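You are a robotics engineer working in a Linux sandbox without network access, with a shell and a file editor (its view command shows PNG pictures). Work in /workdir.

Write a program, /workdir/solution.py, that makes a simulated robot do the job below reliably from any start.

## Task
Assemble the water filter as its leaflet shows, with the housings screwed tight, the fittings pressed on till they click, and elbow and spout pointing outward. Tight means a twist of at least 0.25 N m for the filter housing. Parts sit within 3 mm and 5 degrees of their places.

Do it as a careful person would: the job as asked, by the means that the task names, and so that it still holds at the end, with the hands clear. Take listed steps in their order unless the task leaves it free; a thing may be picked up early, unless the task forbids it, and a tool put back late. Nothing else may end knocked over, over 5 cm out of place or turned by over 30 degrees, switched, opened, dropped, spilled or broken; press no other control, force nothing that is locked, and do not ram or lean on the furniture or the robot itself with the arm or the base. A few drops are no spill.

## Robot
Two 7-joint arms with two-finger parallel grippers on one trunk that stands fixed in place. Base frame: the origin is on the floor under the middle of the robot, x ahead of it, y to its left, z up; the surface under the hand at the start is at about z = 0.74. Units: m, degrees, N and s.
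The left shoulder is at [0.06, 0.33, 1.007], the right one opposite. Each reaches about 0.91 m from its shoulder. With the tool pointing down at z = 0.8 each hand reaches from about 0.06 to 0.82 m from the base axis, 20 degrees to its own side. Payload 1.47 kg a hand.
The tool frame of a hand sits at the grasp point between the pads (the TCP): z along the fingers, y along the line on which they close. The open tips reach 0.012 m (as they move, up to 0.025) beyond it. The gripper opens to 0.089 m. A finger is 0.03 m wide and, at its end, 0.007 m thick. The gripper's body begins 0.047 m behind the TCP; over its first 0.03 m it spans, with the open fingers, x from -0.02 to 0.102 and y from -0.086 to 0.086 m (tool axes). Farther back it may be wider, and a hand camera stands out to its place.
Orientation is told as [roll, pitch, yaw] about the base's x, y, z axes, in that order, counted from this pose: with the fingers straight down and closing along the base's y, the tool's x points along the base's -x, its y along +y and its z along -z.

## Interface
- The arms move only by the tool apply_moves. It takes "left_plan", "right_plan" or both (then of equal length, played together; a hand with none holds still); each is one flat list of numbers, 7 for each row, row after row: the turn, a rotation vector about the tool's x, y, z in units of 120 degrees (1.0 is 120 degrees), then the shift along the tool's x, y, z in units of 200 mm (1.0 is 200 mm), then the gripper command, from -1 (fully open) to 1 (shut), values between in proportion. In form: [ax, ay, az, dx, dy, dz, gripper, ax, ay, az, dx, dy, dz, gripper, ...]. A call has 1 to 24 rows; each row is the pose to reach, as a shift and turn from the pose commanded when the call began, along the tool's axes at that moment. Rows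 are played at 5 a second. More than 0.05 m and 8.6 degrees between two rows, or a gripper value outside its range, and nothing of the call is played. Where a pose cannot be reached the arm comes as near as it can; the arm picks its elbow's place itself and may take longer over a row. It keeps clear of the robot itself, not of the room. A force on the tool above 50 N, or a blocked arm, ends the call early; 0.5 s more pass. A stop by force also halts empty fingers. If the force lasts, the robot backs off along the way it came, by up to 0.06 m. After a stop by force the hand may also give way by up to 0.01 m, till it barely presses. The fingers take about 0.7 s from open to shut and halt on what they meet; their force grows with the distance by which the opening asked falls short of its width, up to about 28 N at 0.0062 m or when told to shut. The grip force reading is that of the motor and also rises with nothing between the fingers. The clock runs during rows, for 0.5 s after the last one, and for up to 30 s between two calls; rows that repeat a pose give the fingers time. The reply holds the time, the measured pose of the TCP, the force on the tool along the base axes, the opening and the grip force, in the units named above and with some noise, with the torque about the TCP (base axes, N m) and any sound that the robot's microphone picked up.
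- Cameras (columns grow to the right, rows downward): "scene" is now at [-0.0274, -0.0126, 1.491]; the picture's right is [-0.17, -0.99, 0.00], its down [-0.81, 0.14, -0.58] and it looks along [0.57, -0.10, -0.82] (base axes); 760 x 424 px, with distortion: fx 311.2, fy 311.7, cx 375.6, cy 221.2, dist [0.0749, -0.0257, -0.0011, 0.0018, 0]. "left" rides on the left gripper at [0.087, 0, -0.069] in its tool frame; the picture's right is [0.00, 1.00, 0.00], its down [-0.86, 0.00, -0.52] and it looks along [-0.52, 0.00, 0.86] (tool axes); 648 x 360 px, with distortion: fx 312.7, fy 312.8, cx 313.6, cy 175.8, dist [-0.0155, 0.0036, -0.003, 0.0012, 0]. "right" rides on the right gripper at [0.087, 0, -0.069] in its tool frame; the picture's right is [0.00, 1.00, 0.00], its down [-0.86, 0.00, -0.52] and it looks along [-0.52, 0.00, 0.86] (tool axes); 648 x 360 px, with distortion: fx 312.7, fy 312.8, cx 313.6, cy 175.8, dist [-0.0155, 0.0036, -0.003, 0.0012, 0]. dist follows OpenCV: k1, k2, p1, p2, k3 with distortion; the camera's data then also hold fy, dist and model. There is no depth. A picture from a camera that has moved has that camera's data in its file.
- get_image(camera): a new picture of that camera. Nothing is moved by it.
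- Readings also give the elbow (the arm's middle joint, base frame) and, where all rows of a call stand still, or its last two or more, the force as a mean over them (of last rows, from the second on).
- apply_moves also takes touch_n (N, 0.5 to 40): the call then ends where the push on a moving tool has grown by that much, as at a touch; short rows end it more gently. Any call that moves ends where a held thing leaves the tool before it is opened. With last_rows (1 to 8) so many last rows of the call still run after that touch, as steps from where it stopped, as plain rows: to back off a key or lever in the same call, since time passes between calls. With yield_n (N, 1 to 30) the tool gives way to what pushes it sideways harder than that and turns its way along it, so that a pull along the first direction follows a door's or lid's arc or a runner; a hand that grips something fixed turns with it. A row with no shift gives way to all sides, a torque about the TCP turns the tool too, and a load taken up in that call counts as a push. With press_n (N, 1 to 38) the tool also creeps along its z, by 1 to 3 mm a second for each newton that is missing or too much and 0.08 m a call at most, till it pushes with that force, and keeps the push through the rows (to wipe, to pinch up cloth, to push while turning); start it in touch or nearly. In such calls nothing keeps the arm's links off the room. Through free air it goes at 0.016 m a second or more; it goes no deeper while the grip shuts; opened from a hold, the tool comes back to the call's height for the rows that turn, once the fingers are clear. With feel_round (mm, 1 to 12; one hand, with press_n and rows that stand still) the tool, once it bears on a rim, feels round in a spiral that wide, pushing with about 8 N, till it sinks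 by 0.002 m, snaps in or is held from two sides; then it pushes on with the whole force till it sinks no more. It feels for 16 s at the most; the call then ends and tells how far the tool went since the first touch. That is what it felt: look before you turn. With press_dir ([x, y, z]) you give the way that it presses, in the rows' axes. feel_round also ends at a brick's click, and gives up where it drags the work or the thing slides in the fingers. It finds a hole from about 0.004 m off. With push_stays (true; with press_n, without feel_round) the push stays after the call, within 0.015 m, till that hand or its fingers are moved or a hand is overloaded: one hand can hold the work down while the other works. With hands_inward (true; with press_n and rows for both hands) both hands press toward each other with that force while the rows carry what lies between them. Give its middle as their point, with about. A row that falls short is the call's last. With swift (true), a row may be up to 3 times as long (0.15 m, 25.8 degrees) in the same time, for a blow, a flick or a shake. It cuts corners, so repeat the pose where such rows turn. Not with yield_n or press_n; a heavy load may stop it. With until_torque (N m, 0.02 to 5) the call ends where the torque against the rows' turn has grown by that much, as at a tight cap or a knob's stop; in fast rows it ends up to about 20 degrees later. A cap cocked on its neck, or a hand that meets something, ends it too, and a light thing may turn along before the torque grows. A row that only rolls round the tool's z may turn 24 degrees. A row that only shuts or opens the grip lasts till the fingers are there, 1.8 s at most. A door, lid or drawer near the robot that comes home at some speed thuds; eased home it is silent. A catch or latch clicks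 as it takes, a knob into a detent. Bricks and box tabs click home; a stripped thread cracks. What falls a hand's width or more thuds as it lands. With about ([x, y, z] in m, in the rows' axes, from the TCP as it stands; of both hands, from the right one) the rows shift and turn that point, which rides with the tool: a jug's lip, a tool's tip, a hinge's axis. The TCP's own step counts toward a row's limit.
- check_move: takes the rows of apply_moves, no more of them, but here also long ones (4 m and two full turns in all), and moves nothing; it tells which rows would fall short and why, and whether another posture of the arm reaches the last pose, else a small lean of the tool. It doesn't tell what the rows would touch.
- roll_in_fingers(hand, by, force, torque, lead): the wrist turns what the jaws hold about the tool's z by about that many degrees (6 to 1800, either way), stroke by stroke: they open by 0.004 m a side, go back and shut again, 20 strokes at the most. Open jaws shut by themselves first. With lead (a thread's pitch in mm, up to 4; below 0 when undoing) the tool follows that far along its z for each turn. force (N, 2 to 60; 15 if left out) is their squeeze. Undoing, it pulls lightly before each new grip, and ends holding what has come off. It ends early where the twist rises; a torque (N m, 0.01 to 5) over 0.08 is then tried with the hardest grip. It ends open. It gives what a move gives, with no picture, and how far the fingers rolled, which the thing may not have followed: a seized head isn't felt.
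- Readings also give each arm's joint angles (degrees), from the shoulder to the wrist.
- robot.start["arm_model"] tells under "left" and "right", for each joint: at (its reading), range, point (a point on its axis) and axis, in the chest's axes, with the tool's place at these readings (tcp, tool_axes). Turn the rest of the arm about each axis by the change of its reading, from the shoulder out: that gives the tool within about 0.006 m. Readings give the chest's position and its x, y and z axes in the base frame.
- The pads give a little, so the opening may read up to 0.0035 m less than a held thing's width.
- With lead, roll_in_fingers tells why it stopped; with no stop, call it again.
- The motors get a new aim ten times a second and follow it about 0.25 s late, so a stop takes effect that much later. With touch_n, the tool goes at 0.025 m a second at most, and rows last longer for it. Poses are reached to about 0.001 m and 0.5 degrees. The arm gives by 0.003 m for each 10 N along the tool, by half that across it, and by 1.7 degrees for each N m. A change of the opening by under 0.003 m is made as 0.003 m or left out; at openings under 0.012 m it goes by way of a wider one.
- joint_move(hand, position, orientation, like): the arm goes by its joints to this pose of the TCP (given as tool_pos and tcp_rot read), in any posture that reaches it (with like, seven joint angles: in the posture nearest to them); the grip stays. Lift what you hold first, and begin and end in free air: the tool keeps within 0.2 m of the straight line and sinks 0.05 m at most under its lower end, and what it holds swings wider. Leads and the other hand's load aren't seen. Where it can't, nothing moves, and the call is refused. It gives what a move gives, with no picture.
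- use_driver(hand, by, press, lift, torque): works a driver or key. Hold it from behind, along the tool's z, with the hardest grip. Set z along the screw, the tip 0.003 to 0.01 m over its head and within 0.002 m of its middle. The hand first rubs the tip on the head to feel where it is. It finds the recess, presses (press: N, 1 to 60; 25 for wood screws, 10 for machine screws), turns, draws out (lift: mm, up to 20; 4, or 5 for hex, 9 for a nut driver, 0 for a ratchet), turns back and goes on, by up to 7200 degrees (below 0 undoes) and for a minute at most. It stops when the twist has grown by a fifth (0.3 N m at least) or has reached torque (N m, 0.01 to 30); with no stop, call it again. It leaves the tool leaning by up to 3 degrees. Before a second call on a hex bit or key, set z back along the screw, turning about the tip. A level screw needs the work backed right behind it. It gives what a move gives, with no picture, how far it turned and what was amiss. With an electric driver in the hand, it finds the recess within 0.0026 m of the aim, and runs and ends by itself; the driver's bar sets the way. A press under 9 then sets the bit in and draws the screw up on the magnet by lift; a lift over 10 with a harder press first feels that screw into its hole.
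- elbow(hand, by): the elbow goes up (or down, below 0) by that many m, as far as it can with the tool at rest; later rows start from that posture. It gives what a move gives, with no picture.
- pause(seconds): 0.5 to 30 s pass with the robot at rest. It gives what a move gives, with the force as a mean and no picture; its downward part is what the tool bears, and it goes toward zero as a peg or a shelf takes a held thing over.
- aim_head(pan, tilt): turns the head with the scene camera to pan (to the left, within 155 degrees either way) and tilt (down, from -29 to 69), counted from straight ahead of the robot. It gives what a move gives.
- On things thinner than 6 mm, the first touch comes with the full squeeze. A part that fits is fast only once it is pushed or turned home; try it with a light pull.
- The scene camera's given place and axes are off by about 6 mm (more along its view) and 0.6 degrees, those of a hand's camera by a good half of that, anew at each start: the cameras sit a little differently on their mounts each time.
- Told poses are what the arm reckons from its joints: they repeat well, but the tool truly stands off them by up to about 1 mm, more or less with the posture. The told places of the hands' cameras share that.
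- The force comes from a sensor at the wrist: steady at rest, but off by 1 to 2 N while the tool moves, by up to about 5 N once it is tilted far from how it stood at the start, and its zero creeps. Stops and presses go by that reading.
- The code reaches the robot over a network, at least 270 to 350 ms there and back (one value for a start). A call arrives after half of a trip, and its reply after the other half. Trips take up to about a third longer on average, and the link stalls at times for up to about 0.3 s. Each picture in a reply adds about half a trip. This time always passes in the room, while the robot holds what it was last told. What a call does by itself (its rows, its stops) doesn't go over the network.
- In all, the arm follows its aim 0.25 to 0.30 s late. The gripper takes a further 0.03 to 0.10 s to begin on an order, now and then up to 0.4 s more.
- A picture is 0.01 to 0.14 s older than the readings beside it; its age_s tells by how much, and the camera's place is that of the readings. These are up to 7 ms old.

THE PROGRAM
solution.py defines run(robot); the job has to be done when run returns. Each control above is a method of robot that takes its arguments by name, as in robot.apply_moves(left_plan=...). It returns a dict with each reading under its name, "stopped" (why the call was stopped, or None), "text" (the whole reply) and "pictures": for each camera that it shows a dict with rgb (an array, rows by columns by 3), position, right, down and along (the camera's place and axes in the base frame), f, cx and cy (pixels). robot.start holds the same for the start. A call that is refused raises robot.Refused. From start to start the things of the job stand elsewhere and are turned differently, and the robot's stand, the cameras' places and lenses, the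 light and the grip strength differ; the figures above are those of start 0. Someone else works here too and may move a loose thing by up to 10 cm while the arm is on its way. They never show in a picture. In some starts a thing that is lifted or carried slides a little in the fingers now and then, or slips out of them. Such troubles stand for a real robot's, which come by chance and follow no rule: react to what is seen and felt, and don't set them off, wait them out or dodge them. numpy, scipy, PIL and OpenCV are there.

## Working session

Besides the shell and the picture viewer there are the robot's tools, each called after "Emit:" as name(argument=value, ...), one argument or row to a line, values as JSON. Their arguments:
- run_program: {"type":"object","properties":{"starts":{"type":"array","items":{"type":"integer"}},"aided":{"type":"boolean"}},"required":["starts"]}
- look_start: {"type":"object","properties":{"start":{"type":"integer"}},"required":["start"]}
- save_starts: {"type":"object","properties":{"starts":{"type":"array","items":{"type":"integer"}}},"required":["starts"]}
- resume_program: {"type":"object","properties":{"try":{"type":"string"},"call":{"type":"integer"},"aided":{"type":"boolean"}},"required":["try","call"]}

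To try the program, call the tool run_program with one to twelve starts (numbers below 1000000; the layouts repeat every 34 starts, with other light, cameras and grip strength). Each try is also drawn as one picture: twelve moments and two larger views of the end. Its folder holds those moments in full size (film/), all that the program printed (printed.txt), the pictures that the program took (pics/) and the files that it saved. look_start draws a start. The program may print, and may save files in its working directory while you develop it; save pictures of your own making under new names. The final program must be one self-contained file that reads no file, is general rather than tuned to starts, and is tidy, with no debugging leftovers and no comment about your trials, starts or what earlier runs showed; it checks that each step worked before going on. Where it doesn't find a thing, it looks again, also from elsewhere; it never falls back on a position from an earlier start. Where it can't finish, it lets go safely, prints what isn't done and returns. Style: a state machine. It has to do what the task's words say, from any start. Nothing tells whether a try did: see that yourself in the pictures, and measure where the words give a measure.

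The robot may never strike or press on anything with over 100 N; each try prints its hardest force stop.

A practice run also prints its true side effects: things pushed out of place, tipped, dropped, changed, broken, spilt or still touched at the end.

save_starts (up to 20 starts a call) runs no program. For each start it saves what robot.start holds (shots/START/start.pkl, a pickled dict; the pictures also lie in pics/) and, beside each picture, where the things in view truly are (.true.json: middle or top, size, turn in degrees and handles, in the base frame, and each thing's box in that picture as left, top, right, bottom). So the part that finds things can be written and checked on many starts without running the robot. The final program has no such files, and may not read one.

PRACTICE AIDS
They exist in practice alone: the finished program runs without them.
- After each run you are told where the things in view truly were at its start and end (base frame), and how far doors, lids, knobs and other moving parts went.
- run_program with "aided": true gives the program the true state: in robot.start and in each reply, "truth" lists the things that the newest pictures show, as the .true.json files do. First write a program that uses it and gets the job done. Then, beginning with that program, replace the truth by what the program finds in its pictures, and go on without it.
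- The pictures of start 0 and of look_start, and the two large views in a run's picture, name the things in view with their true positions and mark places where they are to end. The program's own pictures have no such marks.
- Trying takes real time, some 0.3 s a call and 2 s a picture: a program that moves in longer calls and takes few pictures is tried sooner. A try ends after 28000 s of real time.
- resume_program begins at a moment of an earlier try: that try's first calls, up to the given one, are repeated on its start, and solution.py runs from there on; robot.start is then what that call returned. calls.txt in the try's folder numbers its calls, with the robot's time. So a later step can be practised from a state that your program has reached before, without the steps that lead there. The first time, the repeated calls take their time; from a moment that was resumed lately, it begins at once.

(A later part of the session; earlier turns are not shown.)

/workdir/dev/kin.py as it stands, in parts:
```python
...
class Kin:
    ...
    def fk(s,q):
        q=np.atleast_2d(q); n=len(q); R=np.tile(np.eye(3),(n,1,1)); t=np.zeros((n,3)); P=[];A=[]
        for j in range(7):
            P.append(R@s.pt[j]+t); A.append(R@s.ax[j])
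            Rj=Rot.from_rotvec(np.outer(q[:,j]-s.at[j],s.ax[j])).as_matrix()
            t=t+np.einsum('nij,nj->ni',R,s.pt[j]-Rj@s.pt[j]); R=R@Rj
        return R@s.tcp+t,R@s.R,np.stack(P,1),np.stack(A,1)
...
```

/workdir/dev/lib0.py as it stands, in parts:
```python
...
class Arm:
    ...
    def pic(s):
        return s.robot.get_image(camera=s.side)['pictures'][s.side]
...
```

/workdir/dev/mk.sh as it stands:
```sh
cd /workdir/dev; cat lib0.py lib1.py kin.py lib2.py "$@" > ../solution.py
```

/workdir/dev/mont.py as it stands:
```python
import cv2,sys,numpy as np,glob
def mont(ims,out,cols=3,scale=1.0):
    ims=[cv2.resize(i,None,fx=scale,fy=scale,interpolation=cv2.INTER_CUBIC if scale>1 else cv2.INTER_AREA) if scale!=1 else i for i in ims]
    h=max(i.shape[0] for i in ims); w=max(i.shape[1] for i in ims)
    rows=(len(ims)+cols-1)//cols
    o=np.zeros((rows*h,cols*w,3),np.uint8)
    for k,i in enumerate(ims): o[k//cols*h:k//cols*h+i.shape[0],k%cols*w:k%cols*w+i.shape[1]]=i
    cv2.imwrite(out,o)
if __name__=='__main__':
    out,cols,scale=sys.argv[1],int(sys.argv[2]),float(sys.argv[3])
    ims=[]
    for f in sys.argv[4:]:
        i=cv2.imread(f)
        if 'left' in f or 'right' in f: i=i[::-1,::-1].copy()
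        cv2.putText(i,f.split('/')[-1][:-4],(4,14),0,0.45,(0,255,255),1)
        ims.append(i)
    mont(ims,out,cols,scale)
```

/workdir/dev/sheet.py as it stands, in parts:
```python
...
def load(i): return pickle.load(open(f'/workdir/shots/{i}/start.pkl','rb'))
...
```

View /workdir/view/a.png

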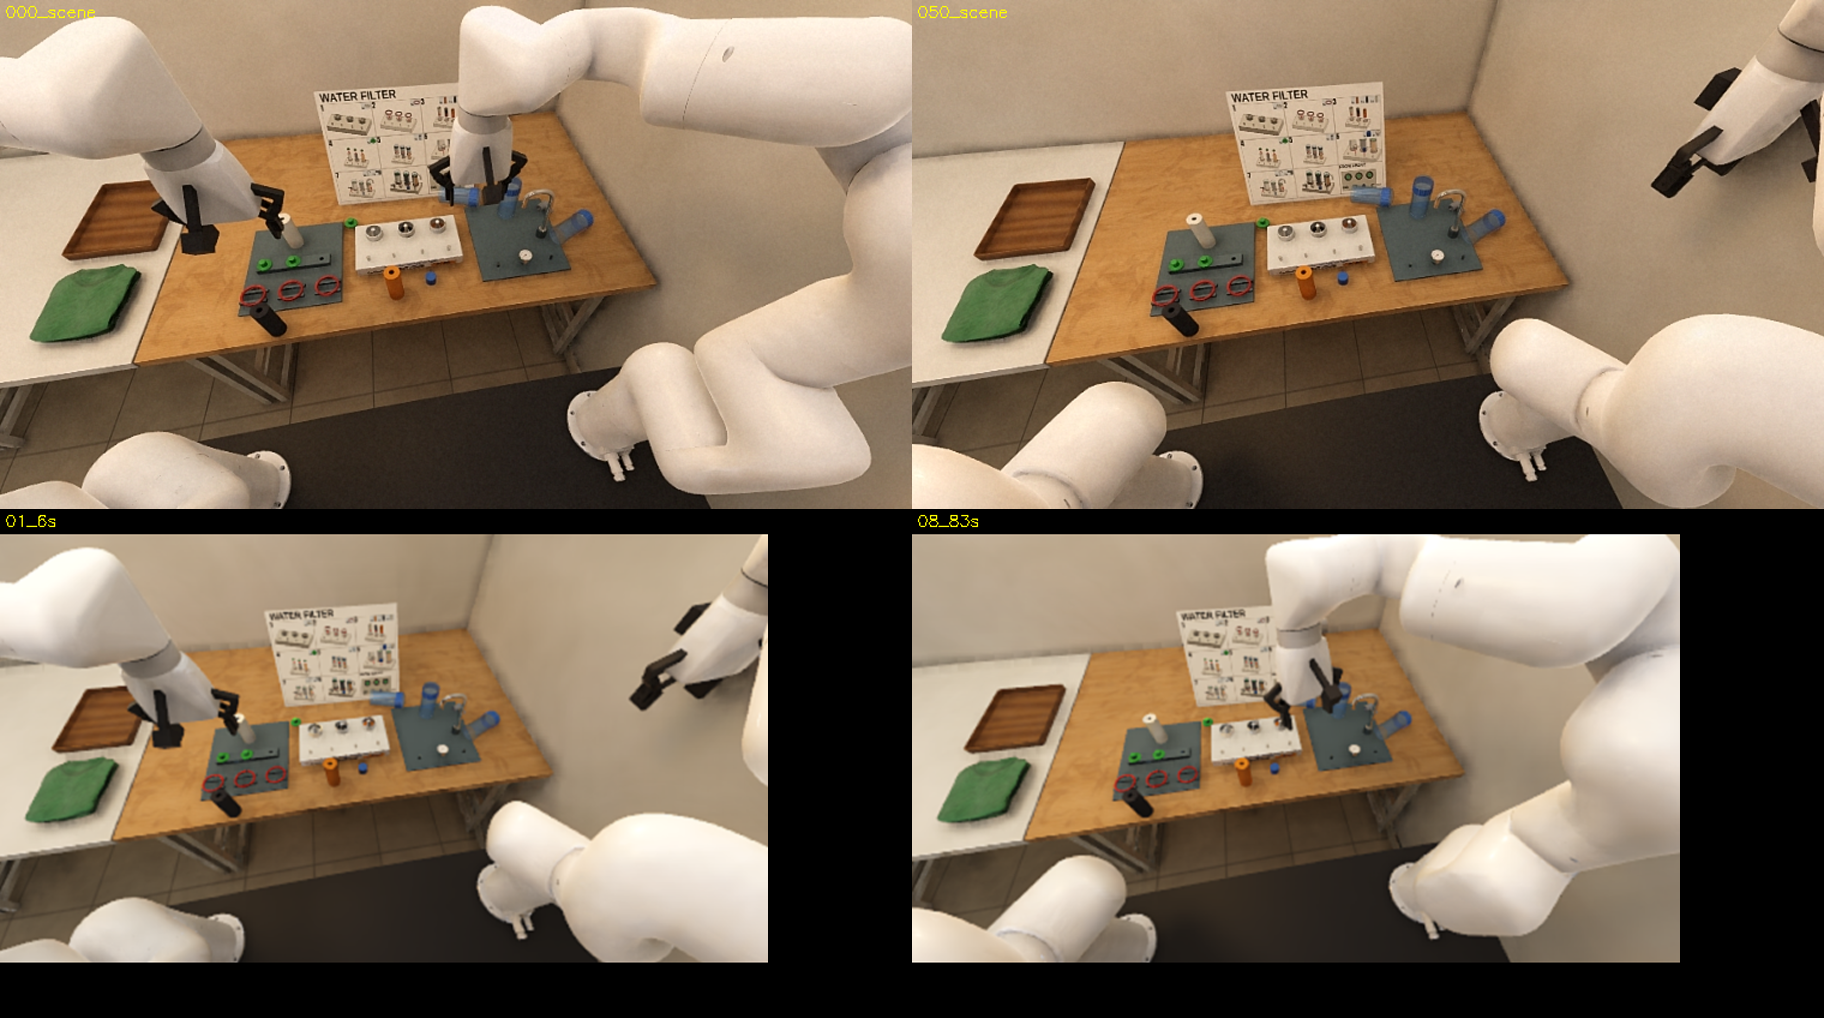

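```bash
cd /workdir
cat > dev/cam.py <<'E'
import numpy as np, cv2, pickle
from scipy.spatial.transform import Rotation as Rot
from scipy.optimize import least_squares
R0=np.diag([-1.,1.,-1.])
def rpy(r,p,y): return Rot.from_euler('xyz',[r,p,y],degrees=True).as_matrix()@R0
def ortho(M):
    u,_,vt=np.linalg.svd(M); return u@vt
class V:
    def __init__(s,name,pic,r):
        s.name=name; s.rgb=pic['rgb']; s.K=np.array([[pic['f'],0,pic['cx']],[0,pic['fy'],pic['cy']],[0,0,1]]); s.dist=np.array(pic['dist'],float)
        s.c0=np.array(pic['position']); s.R0=ortho(np.array([pic['right'],pic['down'],pic['along']]).T); s.c,s.R=s.c0,s.R0
        if name!='scene': s.tp=np.array(r[name+'_tool_pos']); s.tR=rpy(*r[name+'_tcp_rot']); s.w=r[name+'_grip_width']
    def cal(s,x): s.c=s.c0+s.R0@x[:3]; s.R=s.R0@Rot.from_rotvec(x[3:]).as_matrix()
    def norm(s,uv): return cv2.undistortPoints(np.asarray(uv,float).reshape(-1,1,2),s.K,s.dist).reshape(-1,2)
    def rays(s,uv):
        n=s.norm(uv); d=np.c_[n,np.ones(len(n))]@s.R.T; return d/np.linalg.norm(d,axis=1)[:,None]
    def plane(s,uv,z):
        d=s.rays(uv); return s.c+d*((z-s.c[2])/d[:,2])[:,None]
    def proj(s,P):
        X=(np.asarray(P)-s.c)@s.R; x=X[...,0]/X[...,2]; y=X[...,1]/X[...,2]; k1,k2,p1,p2,_=s.dist; r2=x*x+y*y; f=1+k1*r2+k2*r2*r2
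        return np.stack([s.K[0,0]*(x*f+2*p1*x*y+p2*(r2+2*x*x))+s.K[0,2], s.K[1,1]*(y*f+p1*(r2+2*y*y)+2*p2*x*y)+s.K[1,2]],-1)
def views(path):
    log=pickle.load(open(path,'rb')); out=[]
    for n,kw,r in log:
        for c,p in r.get('pictures',{}).items(): out.append(V(c,p,r))
    return out,log
E
cat > dev/ba.py <<'E'
import sys,time; sys.path.insert(0,'/workdir/dev')
from cam import *
np.set_printoptions(precision=3,suppress=True,linewidth=150)
def ba(vs,free_pose=True,verbose=True):
    sift=cv2.SIFT_create(1500,contrastThreshold=0.015)
    for v in vs:
        g=cv2.cvtColor(v.rgb,cv2.COLOR_RGB2GRAY)
        kp,v.des=sift.detectAndCompute(g,None); v.uv=np.array([k.pt for k in kp])-0.25; v.n=np.c_[v.norm(v.uv),np.ones(len(kp))]
    bf=cv2.BFMatcher(); M=[]
    for i,a in enumerate(vs):
        for j,b in enumerate(vs[:i]):
            if np.linalg.norm(a.c0-b.c0)<0.03: continue
            m=[(x.queryIdx,x.trainIdx) for x,y in bf.knnMatch(a.des,b.des,2) if x.distance<0.75*y.distance]
            if not m: continue
            m=np.array(m); da=a.n[m[:,0]]@a.R0.T; db=b.n[m[:,1]]@b.R0.T
            e,Z=epi(a.c0,da,b.c0,db)
            ok=(abs(e)<10)&(Z[:,2]>0.72)&(Z[:,2]<1.05)
            for k in np.where(ok)[0]: M.append((i,j,*a.n[m[k,0]],*b.n[m[k,1]]))
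    M=np.array(M); I=M[:,0].astype(int); J=M[:,1].astype(int)
    names=['left','right','scene']; ci=np.array([names.index(v.name) for v in vs])
    C0=np.array([v.c0 for v in vs]); RR0=np.array([v.R0 for v in vs]); n=len(vs)
    def poses(x):
        X=x[:18].reshape(3,6)[ci]+(x[18:].reshape(n,6) if len(x)>18 else 0)
        return C0+np.einsum('nij,nj->ni',RR0,X[:,:3]), RR0@Rot.from_rotvec(X[:,3:]).as_matrix(), X
    def res(x):
        C,R,_=poses(x)
        e,Z=epi(C[I],np.einsum('nij,nj->ni',R[I],M[:,2:5]),C[J],np.einsum('nij,nj->ni',R[J],M[:,5:8]))
        return e,Z
    sig=np.r_[np.tile([.003]*3+[.006]*3,2),[.006]*3+[.01]*3,np.tile([.0004]*3+[.0007]*3,n)]
    out=[]
    x=np.zeros(18)
    for nn,sc in ((18,2.),(18,.5),(18+6*n,.4)):
        x=np.r_[x,np.zeros(nn-len(x))]
        for it in range(6):
            e,Z=res(x); w=1/np.sqrt(1+(e/sc)**2)/0.4
            Jm=np.stack([(res(x+1e-6*np.eye(nn)[k])[0]-e)/1e-6 for k in range(nn)],1)*w[:,None]
            H=Jm.T@Jm+np.diag(1/sig[:nn]**2); x=x-np.linalg.solve(H,Jm.T@(e*w)+x/sig[:nn]**2)
        e,Z=res(x)
        if verbose: print(len(e),'median',np.median(abs(e)),'\n',x[:18].reshape(3,6)*([1000]*3+[57.3]*3),'\n sd',np.sqrt(np.diag(np.linalg.inv(H)))[:12]*np.tile([1000]*3+[57.3]*3,2))
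    if verbose: print(x[18:].reshape(n,6)*([1000]*3+[57.3]*3)); ok=abs(e)<0.5; print(np.histogram(Z[ok,2],np.arange(0.73,0.78,0.002))[0])
    for v,X in zip(vs,poses(x)[2]): v.cal(X)
    return x,Z[abs(e)<0.4]
def epi(ca,da,cb,db):
    la=np.linalg.norm(da,axis=1)[:,None]; da=da/la; db=db/np.linalg.norm(db,axis=1)[:,None]
    n=np.cross(da,db); nn=np.linalg.norm(n,axis=1)+1e-9; t=cb-ca
    sa=np.sum(np.cross(t,db)*n,1)/nn**2; sb=np.sum(np.cross(t,da)*n,1)/nn**2
    return np.sum(t*n,1)/nn/np.hypot(sa,sb)*312,(ca+da*sa[:,None]+cb+db*sb[:,None])/2
if __name__=='__main__':
    vs,log=views(sys.argv[1])
    for v in vs:
        if v.name!='scene': print(v.name,v.tR.T@(v.c0-v.tp)*1000,np.degrees(Rot.from_matrix(v.tR.T@v.R0).as_rotvec()))
    t=time.time(); x,Z=ba(vs); print(time.time()-t)
    pickle.dump(vs,open('/workdir/dev/vs.pkl','wb'))
E
python3 dev/ba.py runs/006_start31/log.pkl
```

```text
Traceback (most recent call last):
  File "/workdir/dev/ba.py", line 49, in <module>
    vs,log=views(sys.argv[1])
           ~~~~~^^^^^^^^^^^^^
  File "/workdir/dev/cam.py", line 25, in views
    for c,p in r.get('pictures',{}).items(): out.append(V(c,p,r))
                                                        ~^^^^^^^
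  File "/workdir/dev/cam.py", line 12, in __init__
    if name!='scene': s.tp=np.array(r[name+'_tool_pos']); s.tR=rpy(*r[name+'_tcp_rot']); s.w=r[name+'_grip_width']
                                    ~^^^^^^^^^^^^^^^^^^
KeyError: 'left_tool_pos'
```

```bash
cd /workdir; python3 - <<'E'
import pickle
log=pickle.load(open('runs/006_start31/log.pkl','rb'))
for n,kw,r in log[2:4]: print(n,{k:(v if k not in('pictures','truth') else '..') for k,v in r.items()})
print([t['name'] for n,kw,r in log for t in r.get('truth',[]) if 'spout' in t['name']])
print(set(t['name'] for n,kw,r in log for t in r.get('truth',[])))
E
python3 - <<'E'
import re
s=open('/workdir/dev/cam.py').read()
s=s.replace("""    for n,kw,r in log:
        for c,p in r.get('pictures',{}).items(): out.append(V(c,p,r))""","""    for n,kw,r in log:
        if 'left_tool_pos' in r: last=r
        for c,p in r.get('pictures',{}).items(): out.append(V(c,p,last))""")
open('/workdir/dev/cam.py','w').write(s)
E
python3 dev/ba.py runs/006_start31/log.pkl
```

```text
joint_move {'stopped': None, 'text': 'time_s: 14.5\nleft_tool_pos: [0.3485, 0.42, 1.0505]\nleft_tcp_rot: [0.0, 11.0, 0.2]\nleft_contact_force: [0.0, 0.0, 0.1]\nleft_wrist_torque: [0.0, 0.0, 0.0]\nleft_grip_width: 0.0889\nleft_grasp_force: 0.0\nleft_joint angles: [-16.2, -25.5, 1.1, 126.1, -2.4, 90.0, 165.1]\nleft_elbow: [-0.0149, 0.3069, 1.2939]\nright_tool_pos: [0.257, -0.5404, 1.153]\nright_tcp_rot: [-3.7, 1.5, 2.2]\nright_contact_force: [11.8, 23.1, 2.9]\nright_wrist_torque: [-1.88, 0.81, 0.95]\nright_grip_width: 0.0876\nright_grasp_force: 0.1\nright_joint angles: [-48.0, -35.1, 2.5, 117.9, -2.1, 95.4, 131.6]\nright_elbow: [-0.0219, -0.2348, 1.2772]\nchest position: [0.0003, 0.0008, 1.007]\nchest axes: [[1.0, 0.0, -0.0004], [0.0, 1.0, -0.0009], [0.0004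, 0.0009, 1.0]]\nhead pan, tilt: [-9.7, 54.6]', 'time_s': 14.5, 'left_tool_pos': [0.3485, 0.42, 1.0505], 'left_tcp_rot': [0.0, 11.0, 0.2], 'left_contact_force': [0.0, 0.0, 0.1], 'left_wrist_torque': [0.0, 0.0, 0.0], 'left_grip_width': 0.0889, 'left_grasp_force': 0.0, 'left_joint angles': [-16.2, -25.5, 1.1, 126.1, -2.4, 90.0, 165.1], 'left_elbow': [-0.0149, 0.3069, 1.2939], 'right_tool_pos': [0.257, -0.5404, 1.153], 'right_tcp_rot': [-3.7, 1.5, 2.2], 'right_contact_force': [11.8, 23.1, 2.9], 'right_wrist_torque': [-1.88, 0.81, 0.95], 'right_grip_width': 0.0876, 'right_grasp_force': 0.1, 'right_joint angles': [-48.0, -35.1, 2.5, 117.9, -2.1, 95.4, 131.6], 'right_elbow': [-0.0219, -0.2348, 1.2772], 'chest position': [0.0003, 0.0008, 1.007], 'chest axes': [[1.0, 0.0, -0.0004], [0.0, 1.0, -0.0009], [0.0004, 0.0009, 1.0]], 'head pan, tilt': [-9.7, 54.6], 'truth': '..', 'pictures': '..'}
get_image {'stopped': None, 'text': 'taken', 'taken': '', 'truth': '..', 'pictures': '..'}
[]
{'flow knob', 'inlet elbow', 'filter base', 'sealing ring', 'sediment cartridge', 'carbon cartridge', 'filter housing', 'cartridge plug', 'pressure gauge', 'resin cartridge'}
right [ 87.   -0.2 -69.6] [-24.431 -24.447  87.527]
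left [ 86.878   0.452 -69.552] [-24.359 -24.458  87.581]
left [ 86.916   0.652 -69.289] [-24.351 -24.398  87.608]
left [ 87.62    0.229 -69.082] [-24.417 -24.342  87.539]
left [ 87.636   0.458 -70.18 ] [-24.509 -24.544  87.306]
left [ 87.541   0.162 -69.551] [-24.461 -24.478  87.569]
left [ 87.227  -0.121 -69.488] [-24.436 -24.332  87.614]
left [ 85.946  -0.398 -69.927] [-24.364 -24.325  87.551]
left [ 86.915   0.582 -69.858] [-24.398 -24.483  87.49 ]
left [ 87.416  -0.2   -69.89 ] [-24.473 -24.341  87.597]
left [ 86.131  -0.078 -69.808] [-24.446 -24.33   87.515]
left [ 86.677   0.378 -69.966] [-24.436 -24.378  87.541]
right [ 86.225   0.134 -69.588] [-24.698 -24.447  87.682]
right [ 86.753  -0.246 -69.564] [-24.502 -24.43   87.556]
right [ 87.637  -0.588 -69.982] [-24.542 -24.567  87.625]
right [ 86.812  -0.02  -69.75 ] [-24.381 -24.456  87.602]
right [ 86.479  -0.027 -69.704] [-24.313 -24.38   87.436]
right [ 86.591   0.487 -69.755] [-24.374 -24.307  87.708]
3887 median 0.24922924619761114 
 [[ 1.719  1.46  -2.302  0.519  0.39  -0.075]
 [ 1.876  1.502  1.297  0.157  0.008 -0.171]
 [-0.445 -2.347 -0.948 -0.465  0.092 -0.273]] 
 sd [0.076 0.162 0.186 0.014 0.011 0.008 0.112 0.193 0.197 0.02  0.013 0.01 ]
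3887 median 0.23952150648200124 
 [[ 2.099  1.471 -2.618  0.516  0.347 -0.086]
 [ 1.983  1.566  1.008  0.147  0.004 -0.189]
 [-1.999 -0.202 -2.566 -0.363  0.199 -0.256]] 
 sd [0.095 0.195 0.226 0.016 0.013 0.01  0.137 0.238 0.239 0.024 0.015 0.012]
3887 median 0.1964660575622864 
 [[ 2.373  0.406 -1.348  0.452  0.305 -0.064]
 [ 1.51   0.126  2.757  0.048  0.054 -0.223]
 [-1.537  1.409 -1.13  -0.321  0.173 -0.232]] 
 sd [0.234 0.537 0.757 0.036 0.031 0.033 0.348 0.558 0.797 0.04  0.038 0.036]
[[ 0.012  0.014 -0.058 -0.002 -0.004  0.002]
 [ 0.218 -0.003  0.347  0.016  0.01  -0.019]
 [ 0.102 -0.128 -0.102 -0.014  0.022  0.032]
 [-0.016  0.068 -0.064 -0.001 -0.013 -0.014]
 [ 0.218  0.024 -0.17   0.002 -0.014 -0.019]
 [-0.192 -0.121  0.261  0.012 -0.013  0.026]
 [ 0.039  0.04   0.071 -0.011  0.01  -0.01 ]
 [-0.028  0.184 -0.115 -0.006  0.011 -0.019]
 [ 0.108 -0.211 -0.067 -0.022  0.018 -0.033]
 [-0.139  0.104 -0.13   0.009 -0.008  0.017]
 [ 0.085  0.232  0.13   0.003  0.013  0.003]
 [ 0.141  0.167  0.006  0.006  0.008  0.013]
 [-0.274 -0.351  0.154  0.028 -0.031  0.003]
 [-0.004 -0.124  0.014  0.014 -0.005 -0.009]
 [-0.143  0.013 -0.071 -0.005 -0.01  -0.003]
 [ 0.138  0.077 -0.042 -0.035  0.027 -0.016]
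 [ 0.165 -0.153  0.157  0.003  0.011  0.017]
 [-0.08   0.329 -0.021 -0.003 -0.019  0.027]
 [-0.267 -0.136 -0.336  0.01  -0.013 -0.001]
 [-0.019 -0.007  0.053  0.     0.005 -0.003]]
[  1   3  13  30  78  50  32  22  20  21  25  26  28  50  72  49  33  27  52  59  47  94  67  79 150]
3.9623184204101562
```

```bash
cd /workdir; cat > dev/ba2.py <<'E'
from ba import *
vs,log=views(sys.argv[1])
hv=[v for v in vs if v.name!='scene']
cm=np.mean([v.tR.T@(v.c0-v.tp) for v in hv],0); Rm=ortho(np.mean([v.tR.T@v.R0 for v in hv],0))
print(cm,Rm)
for v in hv:
    print(v.name,v.tp,(v.tp+v.tR@cm-v.c0)*1000, np.degrees(Rot.from_matrix(v.tR@Rm@v.R0.T).as_rotvec()))
    v.c0=v.tp+v.tR@cm; v.R0=v.tR@Rm
import io,contextlib
b=io.StringIO()
with contextlib.redirect_stdout(b): ba(vs)
print('\n'.join(l for l in b.getvalue().split('\n') if 'median' in l))
E
cd dev; python3 ba2.py ../runs/006_start31/log.pkl
```

```text
[ 0.087  0.    -0.07 ] [[ 0.    -0.856 -0.518]
 [ 1.     0.     0.   ]
 [-0.    -0.518  0.856]]
right [ 0.442 -0.14   1.041] [0.089 0.292 0.096] [ 0.032  0.019 -0.02 ]
left [0.387 0.255 1.068] [-0.033 -0.36   0.145] [ 0.07  -0.024  0.039]
left [0.348 0.42  1.05 ] [ 0.085 -0.559  0.399] [ 0.042 -0.069  0.043]
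left [0.595 0.421 1.034] [ 0.719 -0.137  0.602] [-0.024 -0.057 -0.035]
left [0.591 0.182 1.033] [ 0.434 -0.675 -0.499] [ 0.154  0.08  -0.211]
left [0.379 0.115 1.055] [ 0.582 -0.288 -0.036] [0.044 0.042 0.019]
left [0.55  0.144 1.033] [ 0.213 -0.32   0.202] [-0.057  0.06   0.033]
left [0.647 0.203 1.043] [ 0.885 -0.652 -0.125] [ 0.023  0.1   -0.025]
left [0.535 0.005 0.947] [-0.012 -0.489 -0.163] [ 0.079  0.023 -0.052]
left [0.569 0.068 0.938] [ 0.291 -0.518 -0.156] [-0.027  0.075  0.009]
left [0.61  0.051 0.926] [ 0.781 -0.17  -0.097] [ 0.043  0.044 -0.062]
left [0.552 0.09  0.871] [-0.135 -0.286 -0.331] [-0.005 -0.022 -0.029]
right [ 0.26  -0.541  1.15 ] [-0.683 -0.041  0.125] [-0.177  0.181  0.098]
right [ 0.268 -0.541  1.15 ] [-0.158  0.346  0.109] [-0.03   0.05  -0.006]
right [ 0.592 -0.181  1.033] [ 0.28   0.949 -0.301] [-0.072  0.141  0.097]
right [ 0.379 -0.115  1.055] [-0.141  0.068 -0.024] [0.064 0.009 0.041]
right [ 0.55  -0.145  1.032] [-0.119 -0.432  0.001] [ 0.091  0.09  -0.118]
right [ 0.647 -0.203  1.042] [ 0.251  0.446 -0.025] [0.025 0.126 0.124]
3890 median 0.3634138965810353 
3890 median 0.34019543483787607 
3890 median 0.19582609374292456 
```

```bash
cd /workdir; P=runs/006_start31/pics; python3 dev/mont.py view/a.png 2 1.5 $P/021_left.png $P/029_left.png $P/010_left.png $P/047_right.png
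```

```text
(no output)
```

View /workdir/view/a.png

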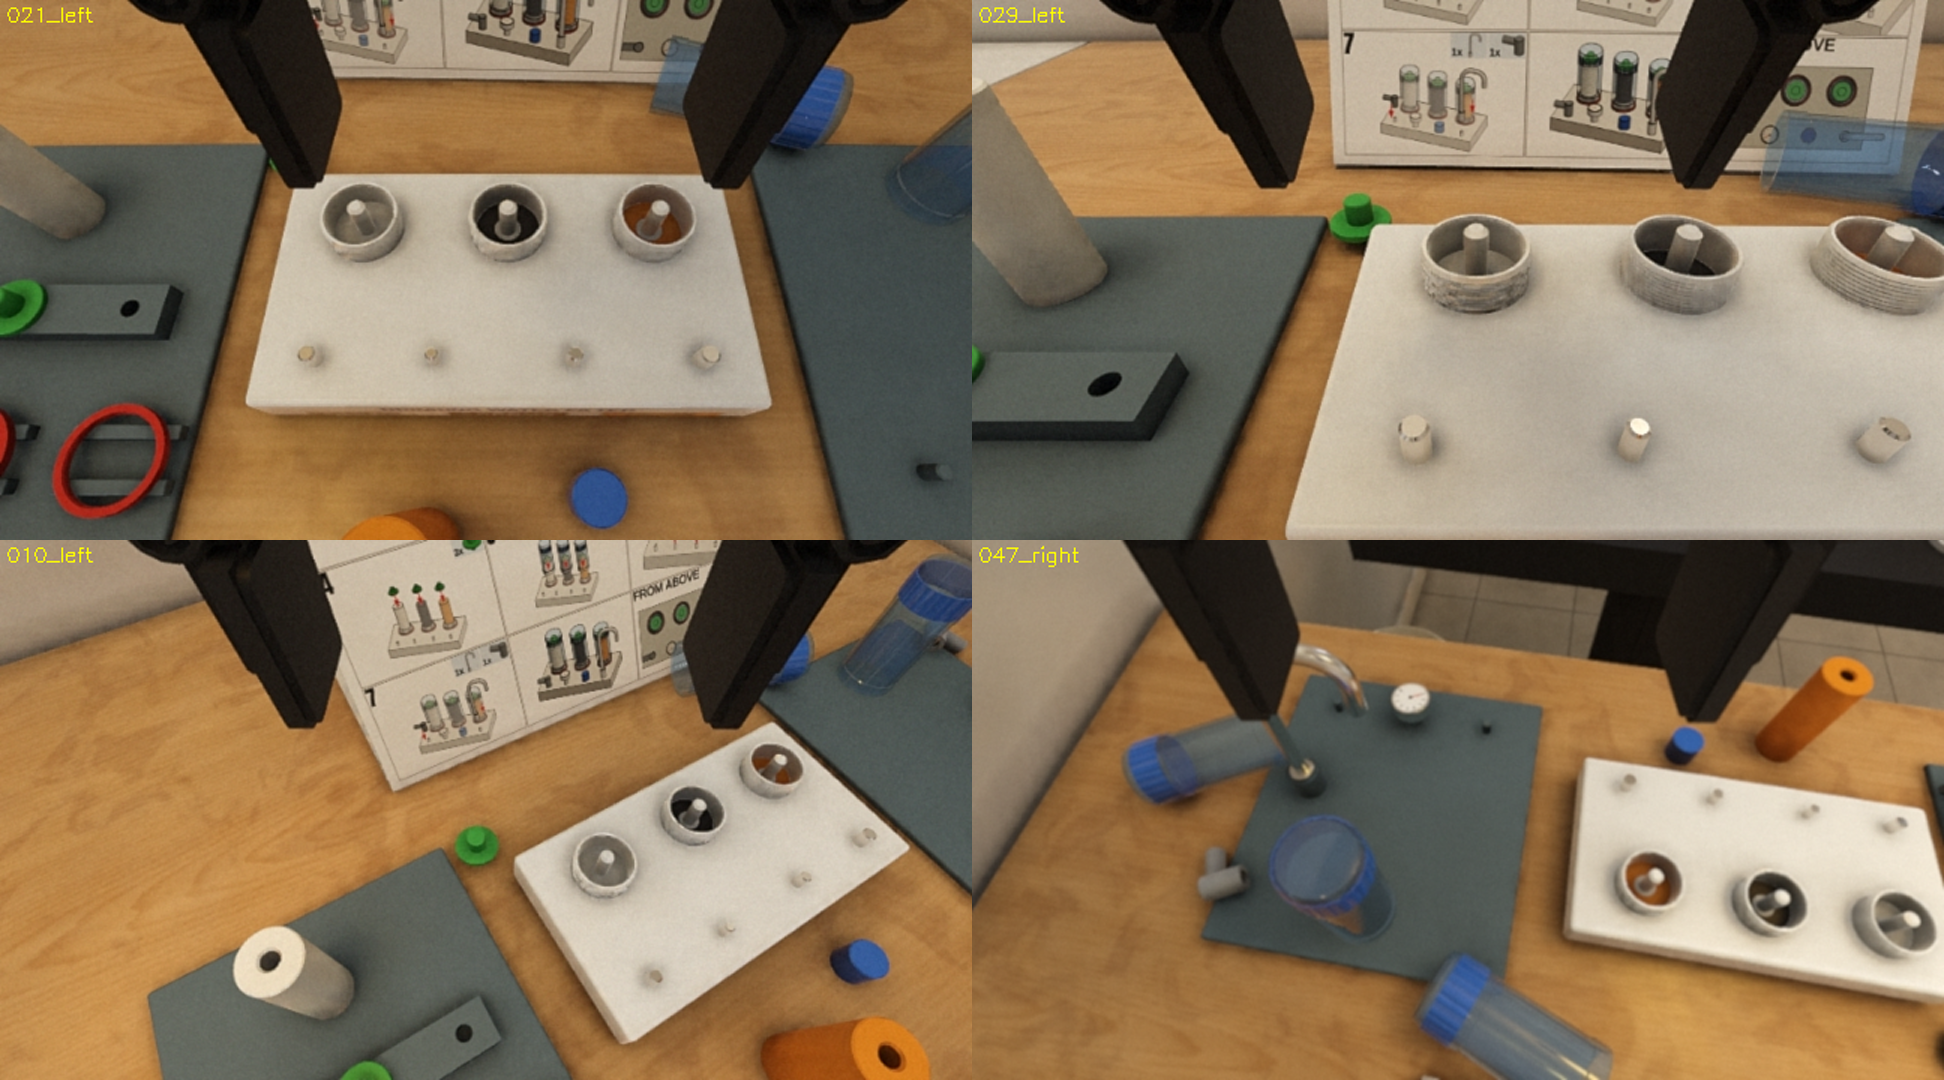

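```bash
cd /workdir; cat > dev/eng0.py <<'E'
# measuring engine (offline)
from cam import *
def unit(v): return v/np.maximum(np.linalg.norm(v,axis=-1,keepdims=True),1e-12)
def frame(z):
    z=unit(np.array(z,float)); x=unit(np.cross([0,1,0] if abs(z[1])<0.9 else [1,0,0],z)); return np.c_[x,np.cross(z,x),z]
class S:
    def __init__(s,c,half,R=np.eye(3),round=True,bore=0,clear=False): s.c=np.array(c,float); s.h=np.array(half,float); s.R=R; s.round=round; s.bore=bore; s.clear=clear
    def hit(s,O,D,tmin=0,tmax=1,sh=0.3):
        o=(O-s.c)@s.R; d=D@s.R; d=np.where(abs(d)<1e-9,1e-9,d); h=s.h-sh
        a,b=(-h-o)/d,(h-o)/d; lo,hi=np.minimum(a,b),np.maximum(a,b)
        if not s.round: return np.maximum(lo.max(-1),tmin)<np.minimum(hi.min(-1),tmax)
        A=d[...,0]**2+d[...,1]**2; t=-(o[...,0]*d[...,0]+o[...,1]*d[...,1])/A; m=(o[...,0]+t*d[...,0])**2+(o[...,1]+t*d[...,1])**2
        w=np.sqrt(np.maximum(h[0]**2-m,0)/A); l=np.maximum(np.maximum(lo[...,2],t-w),tmin); u=np.minimum(np.minimum(hi[...,2],t+w),tmax); r=l<u
        if s.bore:
            w=np.sqrt(np.maximum((s.bore+sh)**2-m,0)/A); r&=~((l>t-w)&(u<t+w))
        return r
    def edges(s,cam):
        P=[];T=[]; h=s.h
        if s.round:
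            a=np.linspace(0,2*np.pi,48,endpoint=False); c,n=np.cos(a),np.sin(a)
            for r in [h[0]]+([s.bore] if s.bore else []):
                for z in(-h[2],h[2]): P.append(np.c_[r*c,r*n,z+0*a]); T.append(np.c_[-n,c,0*a])
            o=(cam-s.c)@s.R; z=np.linspace(-h[2],h[2],14)[1:-1]
            for sg in(-1,1):
                b=np.arctan2(o[1],o[0])+sg*np.arccos(min(1,h[0]/np.hypot(o[0],o[1])))
                P.append(np.c_[h[0]*np.cos(b)+0*z,h[0]*np.sin(b)+0*z,z]); T.append(np.tile([0,0,1.],(len(z),1)))
        else:
            for k in range(3):
                t=np.linspace(-1,1,int(h[k]/3)+4)[1:-1]
                for a in(-1,1):
                    for b in(-1,1):
                        p=np.zeros((len(t),3)); p[:,k]=t; p[:,(k+1)%3]=a; p[:,(k+2)%3]=b; P.append(p*h); T.append(np.tile(np.eye(3)[k],(len(t),1)))
        return np.vstack(P)@s.R.T+s.c,np.vstack(T)@s.R.T
def rod(a,b,r,**k):
    a,b=np.array(a,float),np.array(b,float); return S((a+b)/2,[r,r,np.linalg.norm(b-a)/2],frame(b-a),**k)
def cyl(z0,z1,r,x=0,y=0,**k): return rod([x,y,z0],[x,y,z1],r,**k)
def box(lo,hi): lo,hi=np.array(lo,float),np.array(hi,float); return S((lo+hi)/2,(hi-lo)/2,round=False)
def contour(shape,v,p,R,vis=None):
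    cam=(v.c-p)@R*1000
    E=[s.edges(cam) for s in shape]; P=np.vstack([e[0] for e in E]); T=np.vstack([e[1] for e in E])
    if vis is None:
        vis=np.ones(len(P),bool)
        for s in shape:
            if not s.clear: vis&=~s.hit(P,cam-P)
    P,T=P[vis],T[vis]; W=P@R.T/1000+p; uv=v.proj(W); t=unit(v.proj(W+T@R.T*1e-4)-uv)
    return uv,np.c_[t[:,1],-t[:,0]],vis
def seek(v,uv,n,L):
    im=v.rgb.astype(np.float32); s=np.arange(-L-1,L+1.01,0.25); t=np.c_[-n[:,1],n[:,0]]
    prof=0
    for k in(-1,0,1):
        g=(uv[:,None]+n[:,None]*s[None,:,None]+k*t[:,None]).astype(np.float32); prof=prof+cv2.remap(im,g[...,0],g[...,1],cv2.INTER_CUBIC)/3
    G=np.linalg.norm(prof[:,6:]-prof[:,:-6],axis=2); s=s[3:-3]
    pk=(G[:,1:-1]>=G[:,2:])&(G[:,1:-1]>G[:,:-2]); sc=G[:,1:-1]*pk*np.exp(-0.5*(s[1:-1]/L)**2); i=sc.argmax(1); r=np.arange(len(uv))
    return s[1:-1][i],sc[r,i]
def measure(fn,x0,sig,vs,Ls=(5,3,3,2,2,1.5,1.5),thr=10,sel=None):
    x=np.array(x0,float); x0=x.copy(); sig=np.array(sig,float)
    for L in Ls:
        data=[]
        for v in vs:
            uv,n,vis=contour(fn(x)[0],v,*fn(x)[1:]); d,g=seek(v,uv,n,L)
            ok=(g>thr)&(uv[:,0]>8)&(uv[:,0]<640)&(uv[:,1]>8)&(uv[:,1]<352)&~((uv[:,1]>230)&(abs(abs(uv[:,0]-314)-170)<75))
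            data.append((v,vis,uv+n*d[:,None],n,ok*np.minimum(g/30,1)))
        def res(x):
            sh,p,R=fn(x); return np.concatenate([np.sum((contour(sh,v,p,R,vis)[0]-q)*n,1) for v,vis,q,n,w in data])
        W=np.concatenate([d[4] for d in data])
        J=np.stack([(res(x+0.01*np.eye(len(x))[k])-res(x))/0.01 for k in range(len(x))],1); e=res(x); dx=np.zeros(len(x))
        for it in range(6):
            w=W/(1+((e+J@dx)/(0.3*L))**2); dx=-np.linalg.solve(J.T@(J*w[:,None])+np.diag(1/sig**2),J.T@(w*e)+(x-x0)/sig**2)
        x+=dx
    print('med res',np.median(abs((e+J@dx)[W>0])).round(2),'n',(W>0).sum())
    return x
def draw(v,shape,p,R,size=None,out=440):
    uv,n,vis=contour(shape,v,p,R); c=(uv.min(0)+uv.max(0))/2; size=size or np.ptp(uv,axis=0).max()*1.25+8; k=out/size
    im=cv2.warpAffine(v.rgb,np.array([[-k,0,out/2+k*c[0]],[0,-k,out/2+k*c[1]]]),(out,out),flags=cv2.INTER_CUBIC)[:,:,::-1].copy()
    for q in -(uv-c)*k+out/2: cv2.circle(im,tuple(np.round(q).astype(int)),1,(255,0,255),-1)
    return im
def Rz(d): return Rot.from_euler('z',d,degrees=True).as_matrix()
def Rv(x): return Rot.from_rotvec(x,degrees=True).as_matrix()
E
cat > dev/m1.py <<'E'
from eng0 import *
from mont import mont
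np.set_printoptions(precision=2,suppress=True,linewidth=150)
vs=pickle.load(open('vs.pkl','rb')); L=[v for v in vs if v.name=='left']
def base(x):
    X,Y,Z,yaw,hx,hy,sp,cy,ro,ri,ct,pr,pt,s1,s2,s3,s4,sy,st,r1,r2,r3,r4=x
    sh=[box([-hx,-hy,0],[hx,hy,30])]
    for k in(-1,0,1): sh+=[cyl(30,ct,ro,k*sp,cy,bore=ri),cyl(30,pt,pr,k*sp,cy)]
    for s,r in((s1,r1),(s2,r2),(s3,r3),(s4,r4)): sh.append(cyl(30,st,r,s,sy))
    return sh,np.array([X,Y,Z])/1000,Rz(yaw)
x=measure(base,[570,5,740,-90,140,75,90,38,24,21,48,5,61,-110,-40,40,110,-47,40,4,3,4,4],[5]*23,[L[i] for i in(3,5,7,8,9,10)],Ls=(6,5,4,3,3,2,2,1.5,1.5))
print(x)
sh,p,R=base(x)
mont([draw(L[10],sh[k:k+n],p,R) for k,n in((1,2),(3,2),(7,1),(8,1),(9,1))]+[draw(L[8],sh[k:k+n],p,R) for k,n in((1,2),(3,2))]+[draw(L[7],sh,p,R)],'../view/a.png',4)
E
cd dev; python3 m1.py
```

```text
med res 0.26 n 8151
[ 570.22    5.66  744.83  -89.98  139.22   74.38   86.94   32.     20.34   20.39   49.44    5.06   55.44 -104.84  -39.54   35.23  105.27  -49.99
   44.11    4.26    3.1     3.71    4.77]
```

View /workdir/view/a.png

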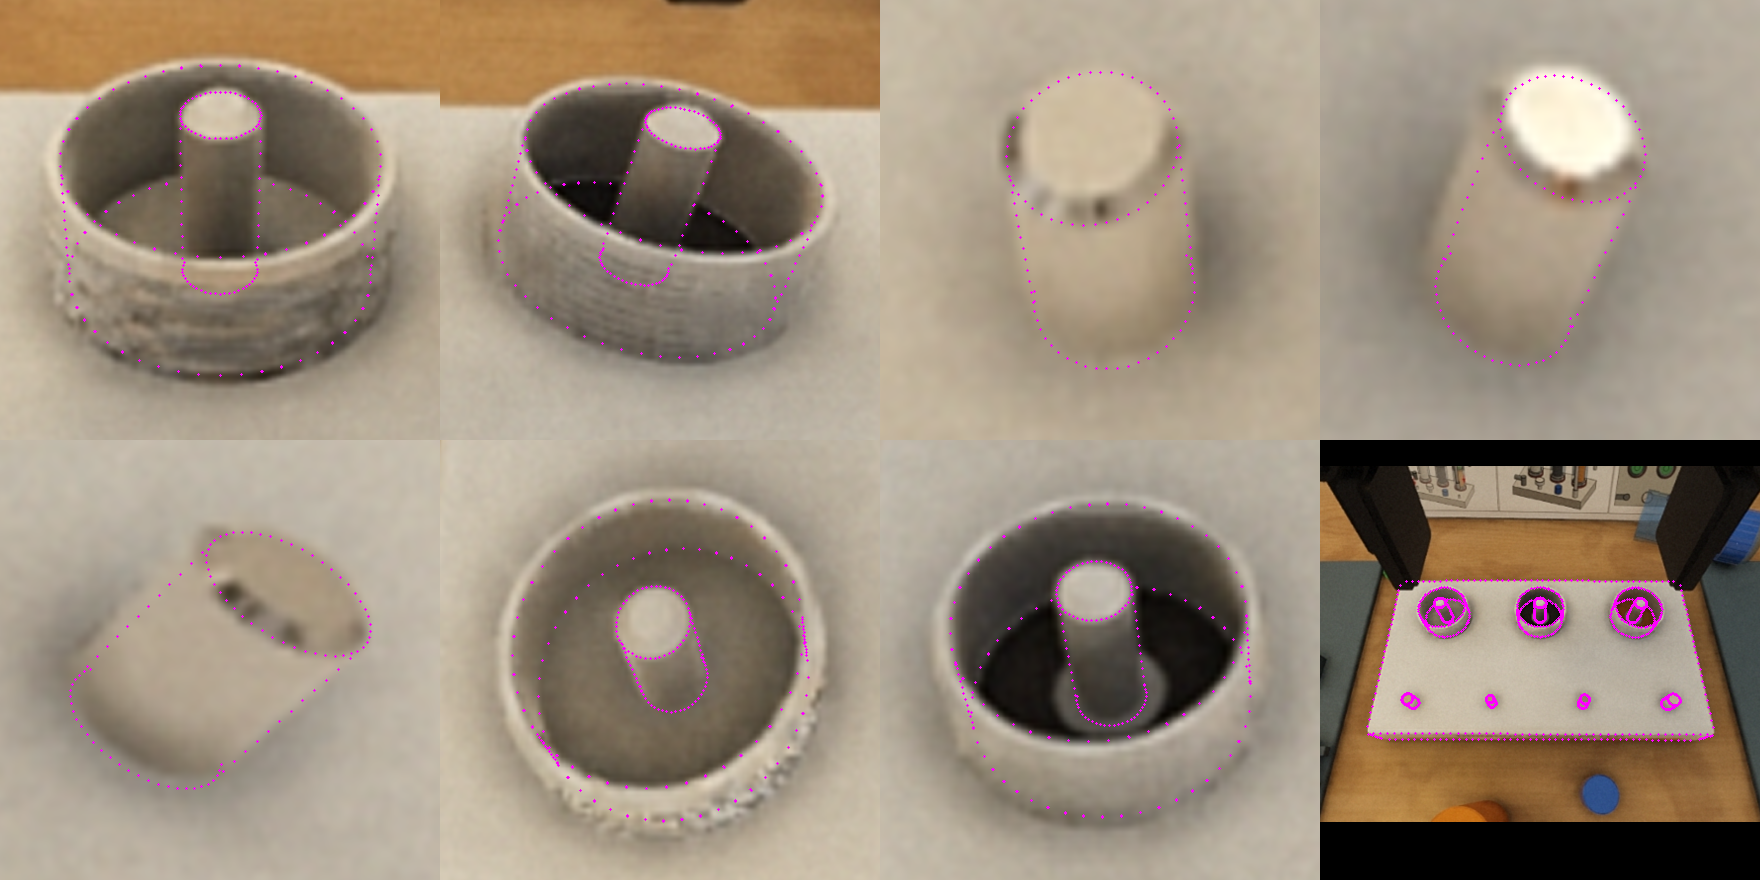

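```bash
cd /workdir/dev; python3 - <<'E'
s=open('ba.py').read()
s=s.replace("""        return e,Z
    sig=""","""        return np.r_[e,(Z[tab,2]-0.74)*150],Z
    tab=np.zeros(0,int)
    sig=""").replace("""        x=np.r_[x,np.zeros(nn-len(x))]
""","""        x=np.r_[x,np.zeros(nn-len(x))]
        if sc<1:
            e,Z=res(x); e=e[:len(Z)]; c=(abs(e)<0.6)&(abs(Z[:,2]-0.739)<0.0045); z0=np.median(Z[c,2]); tab=np.where(c&(abs(Z[:,2]-z0)<0.003))[0]
""").replace("    if verbose: print(x[18:].reshape(n,6)*([1000]*3+[57.3]*3)); ok","    e=e[:len(Z)]\n    if verbose: ok")
s=s.replace("if __name__","""def dirviews(d):
    import glob,json
    out=[]
    for f in sorted(glob.glob(d+'/pics/*.png'))[3:]:
        p=json.load(open(f[:-3]+'json')); p['rgb']=cv2.imread(f)[:,:,::-1].copy(); n=f.split('_')[-1][:-4]
        out.append(V(n,p,{n+'_tool_pos':[0,0,0],n+'_tcp_rot':[0,0,0],n+'_grip_width':.0889})); out[-1].f=f
    return out
if __name__""")
open('ba.py','w').write(s)
E
python3 - <<'E'
from ba import *
vs,_=views('../runs/006_start31/log.pkl'); ba(vs); pickle.dump(vs,open('vs.pkl','wb'))
vs=dirviews('../runs/005_start0')+dirviews('../runs/004_start0'); ba(vs); pickle.dump(vs,open('vs0.pkl','wb'))
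E
cat > m2.py <<'E'
from eng0 import *
from mont import mont
np.set_printoptions(precision=2,suppress=True,linewidth=150)
vs=pickle.load(open('vs.pkl','rb')); L=[v for v in vs if v.name=='left']; Rt=[v for v in vs if v.name=='right']
v0=pickle.load(open('vs0.pkl','rb')); ims=[]
def run(name,fn,x0,sig,vv,show=(0,),**k):
    x=measure(fn,x0,sig,vv,**k); print(name,x)
    for i in show: ims.append(draw(vv[i],*fn(x),out=380))
    return x
P=lambda x:np.array(x[:3])/1000
run('ring',lambda x:([cyl(0,x[3],x[4],bore=x[5])],P(x),np.eye(3)),[420,205,756,5,28,23.5],[3,3,1,1,2,2],[v0[2],v0[3]])
plug=lambda x:([cyl(0,x[3],x[4]),cyl(x[3],x[5],18),cyl(x[5],30,x[6])],P(x),np.eye(3))
run('plug',plug,[591,49,740,14,5,17,8],[2,2,1,3,1,3,2],[v0[5],v0[0]],show=(0,1))
run('cart',lambda x:([cyl(0,100,x[3],bore=x[4])],P(x),np.eye(3)),[342,102,740,18,6],[2,2,1,1,1],[v0[6]])
def elbow(x):
    return [cyl(0,32,x[4]),rod([0,0,x[5]],[x[6],0,x[5]],x[7])],P(x),Rz(x[3])@Rv([90,0,0])@Rv([0,x[8],0])@Rv([x[9],0,0])
def elbow(x):
    return [cyl(0,x[8],x[4]),rod([0,0,x[5]],[x[6],0,x[5]],x[7])],P(x),Rz(x[3])@Rv([90,0,0])@Rz(x[9])
run('elbow',elbow,[350,-325,750,180+3+180+180+180,9.5,23,-34,7,32,0],[4,4,2,5,1,2,3,1,1,5],[v0[7],v0[8]],show=(0,1),Ls=(10,8,6,4,3,2,2,1.5))
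run('knob',lambda x:([cyl(0,x[3],x[4])],P(x),np.eye(3)),[452,-42,740,24,14],[2,2,1,1,1],[L[7],L[3],L[5]])
run('gauge',lambda x:([cyl(0,x[3],x[4]),cyl(x[3],x[5],x[6])],P(x),np.eye(3)),[547,-414,748,20,7,34,17],[2,2,1,3,2,1,1],[v0[11],v0[10],v0[9]],show=(0,1))
def hous(x): return [cyl(0,x[5],x[6],clear=True),cyl(x[5],x[7],x[8]),cyl(x[7],124,x[9],clear=True)],P(x),Rv([x[3],x[4],0])
run('housing',hous,[650,-295,748,0,0,94,26.5,118,28,26],[2,2,1,.1,.1,5,1,3,1,1],[Rt[3],Rt[5],L[3],Rt[6]],show=(0,1,2,3))
for i in (11,10): ims.append(cv2.resize(v0[i].rgb[::-1,::-1,::-1][:,140:500],(380,380)))
mont(ims,'../view/a.png',5)
E
python3 m2.py
```

```text
3887 median 0.24922924619761114 
 [[ 1.719  1.46  -2.302  0.519  0.39  -0.075]
 [ 1.876  1.502  1.297  0.157  0.008 -0.171]
 [-0.445 -2.347 -0.948 -0.465  0.092 -0.273]] 
 sd [0.076 0.162 0.186 0.014 0.011 0.008 0.112 0.193 0.197 0.02  0.013 0.01 ]
4041 median 0.2355132915032311 
 [[ 2.147  1.173 -2.223  0.51   0.343 -0.086]
 [ 2.001  1.251  1.408  0.138 -0.001 -0.194]
 [-1.801 -0.101 -1.814 -0.368  0.186 -0.259]] 
 sd [0.091 0.156 0.16  0.015 0.013 0.009 0.135 0.207 0.178 0.023 0.015 0.012]
4051 median 0.19232203418653018 
 [[ 2.341  0.75  -1.769  0.471  0.305 -0.07 ]
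 [ 1.574  0.39   2.338  0.056  0.049 -0.22 ]
 [-1.935  0.532 -1.384 -0.351  0.196 -0.24 ]] 
 sd [0.222 0.291 0.322 0.034 0.029 0.033 0.335 0.375 0.395 0.039 0.036 0.035]
[  1   1   8  25  66  67  32  21  21  19  26  24  29  38  83  40  49  20  41  70  46  83  73  72 147]
4195 median 0.2136830239556749 
 [[ 2.98  -3.407  4.161 -0.316  0.12  -0.202]
 [ 1.409 -2.097 -1.549 -0.47   0.177 -0.45 ]
 [-2.178 28.828  4.577  2.149  0.127  0.184]] 
 sd [0.1   0.184 0.096 0.008 0.009 0.004 0.13  0.191 0.146 0.014 0.015 0.009]
4201 median 0.20872903844559193 
 [[ 3.583 -3.943  4.589 -0.3    0.105 -0.213]
 [ 1.576 -2.653 -1.254 -0.476  0.188 -0.467]
 [-3.209  3.309 -3.945  0.635  0.235 -0.041]] 
 sd [0.139 0.24  0.124 0.01  0.011 0.005 0.164 0.244 0.186 0.017 0.018 0.011]
4202 median 0.13631710277928627 
 [[ 3.143 -4.152  5.267 -0.273  0.113 -0.195]
 [ 1.422 -1.916 -1.775 -0.285  0.133 -0.438]
 [-1.408 -0.017 -4.49   0.437  0.159 -0.077]] 
 sd [0.395 0.528 0.398 0.043 0.042 0.033 0.506 0.583 0.511 0.05  0.052 0.04 ]
[  0   0   0   0   6   3   5   1   4   9   2   9   9  12  15  14   4  15  30  29  31  49  72  40 129]
med res 0.24 n 335
ring [419.58 206.43 756.34   5.02  28.51  24.25]
med res 0.37 n 346
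plug [591.34  50.34 739.3   16.45   4.57  16.56   7.71]
med res 0.23 n 133
cart [340.37 103.31 739.69  18.78   5.4 ]
med res 0.27 n 247
elbow [ 349.33 -324.74  751.46  722.76   10.02   22.79  -33.52    7.52   30.79    4.59]
med res 0.26 n 283
knob [452.77 -41.54 739.79  23.26  13.76]
med res 0.23 n 303
gauge [ 547.03 -413.14  748.22   20.49    7.95   34.12   16.58]
med res 0.31 n 548
housing [ 650.19 -295.28  746.2    -0.01    0.02   94.45   25.04  117.16   28.3    26.33]
```

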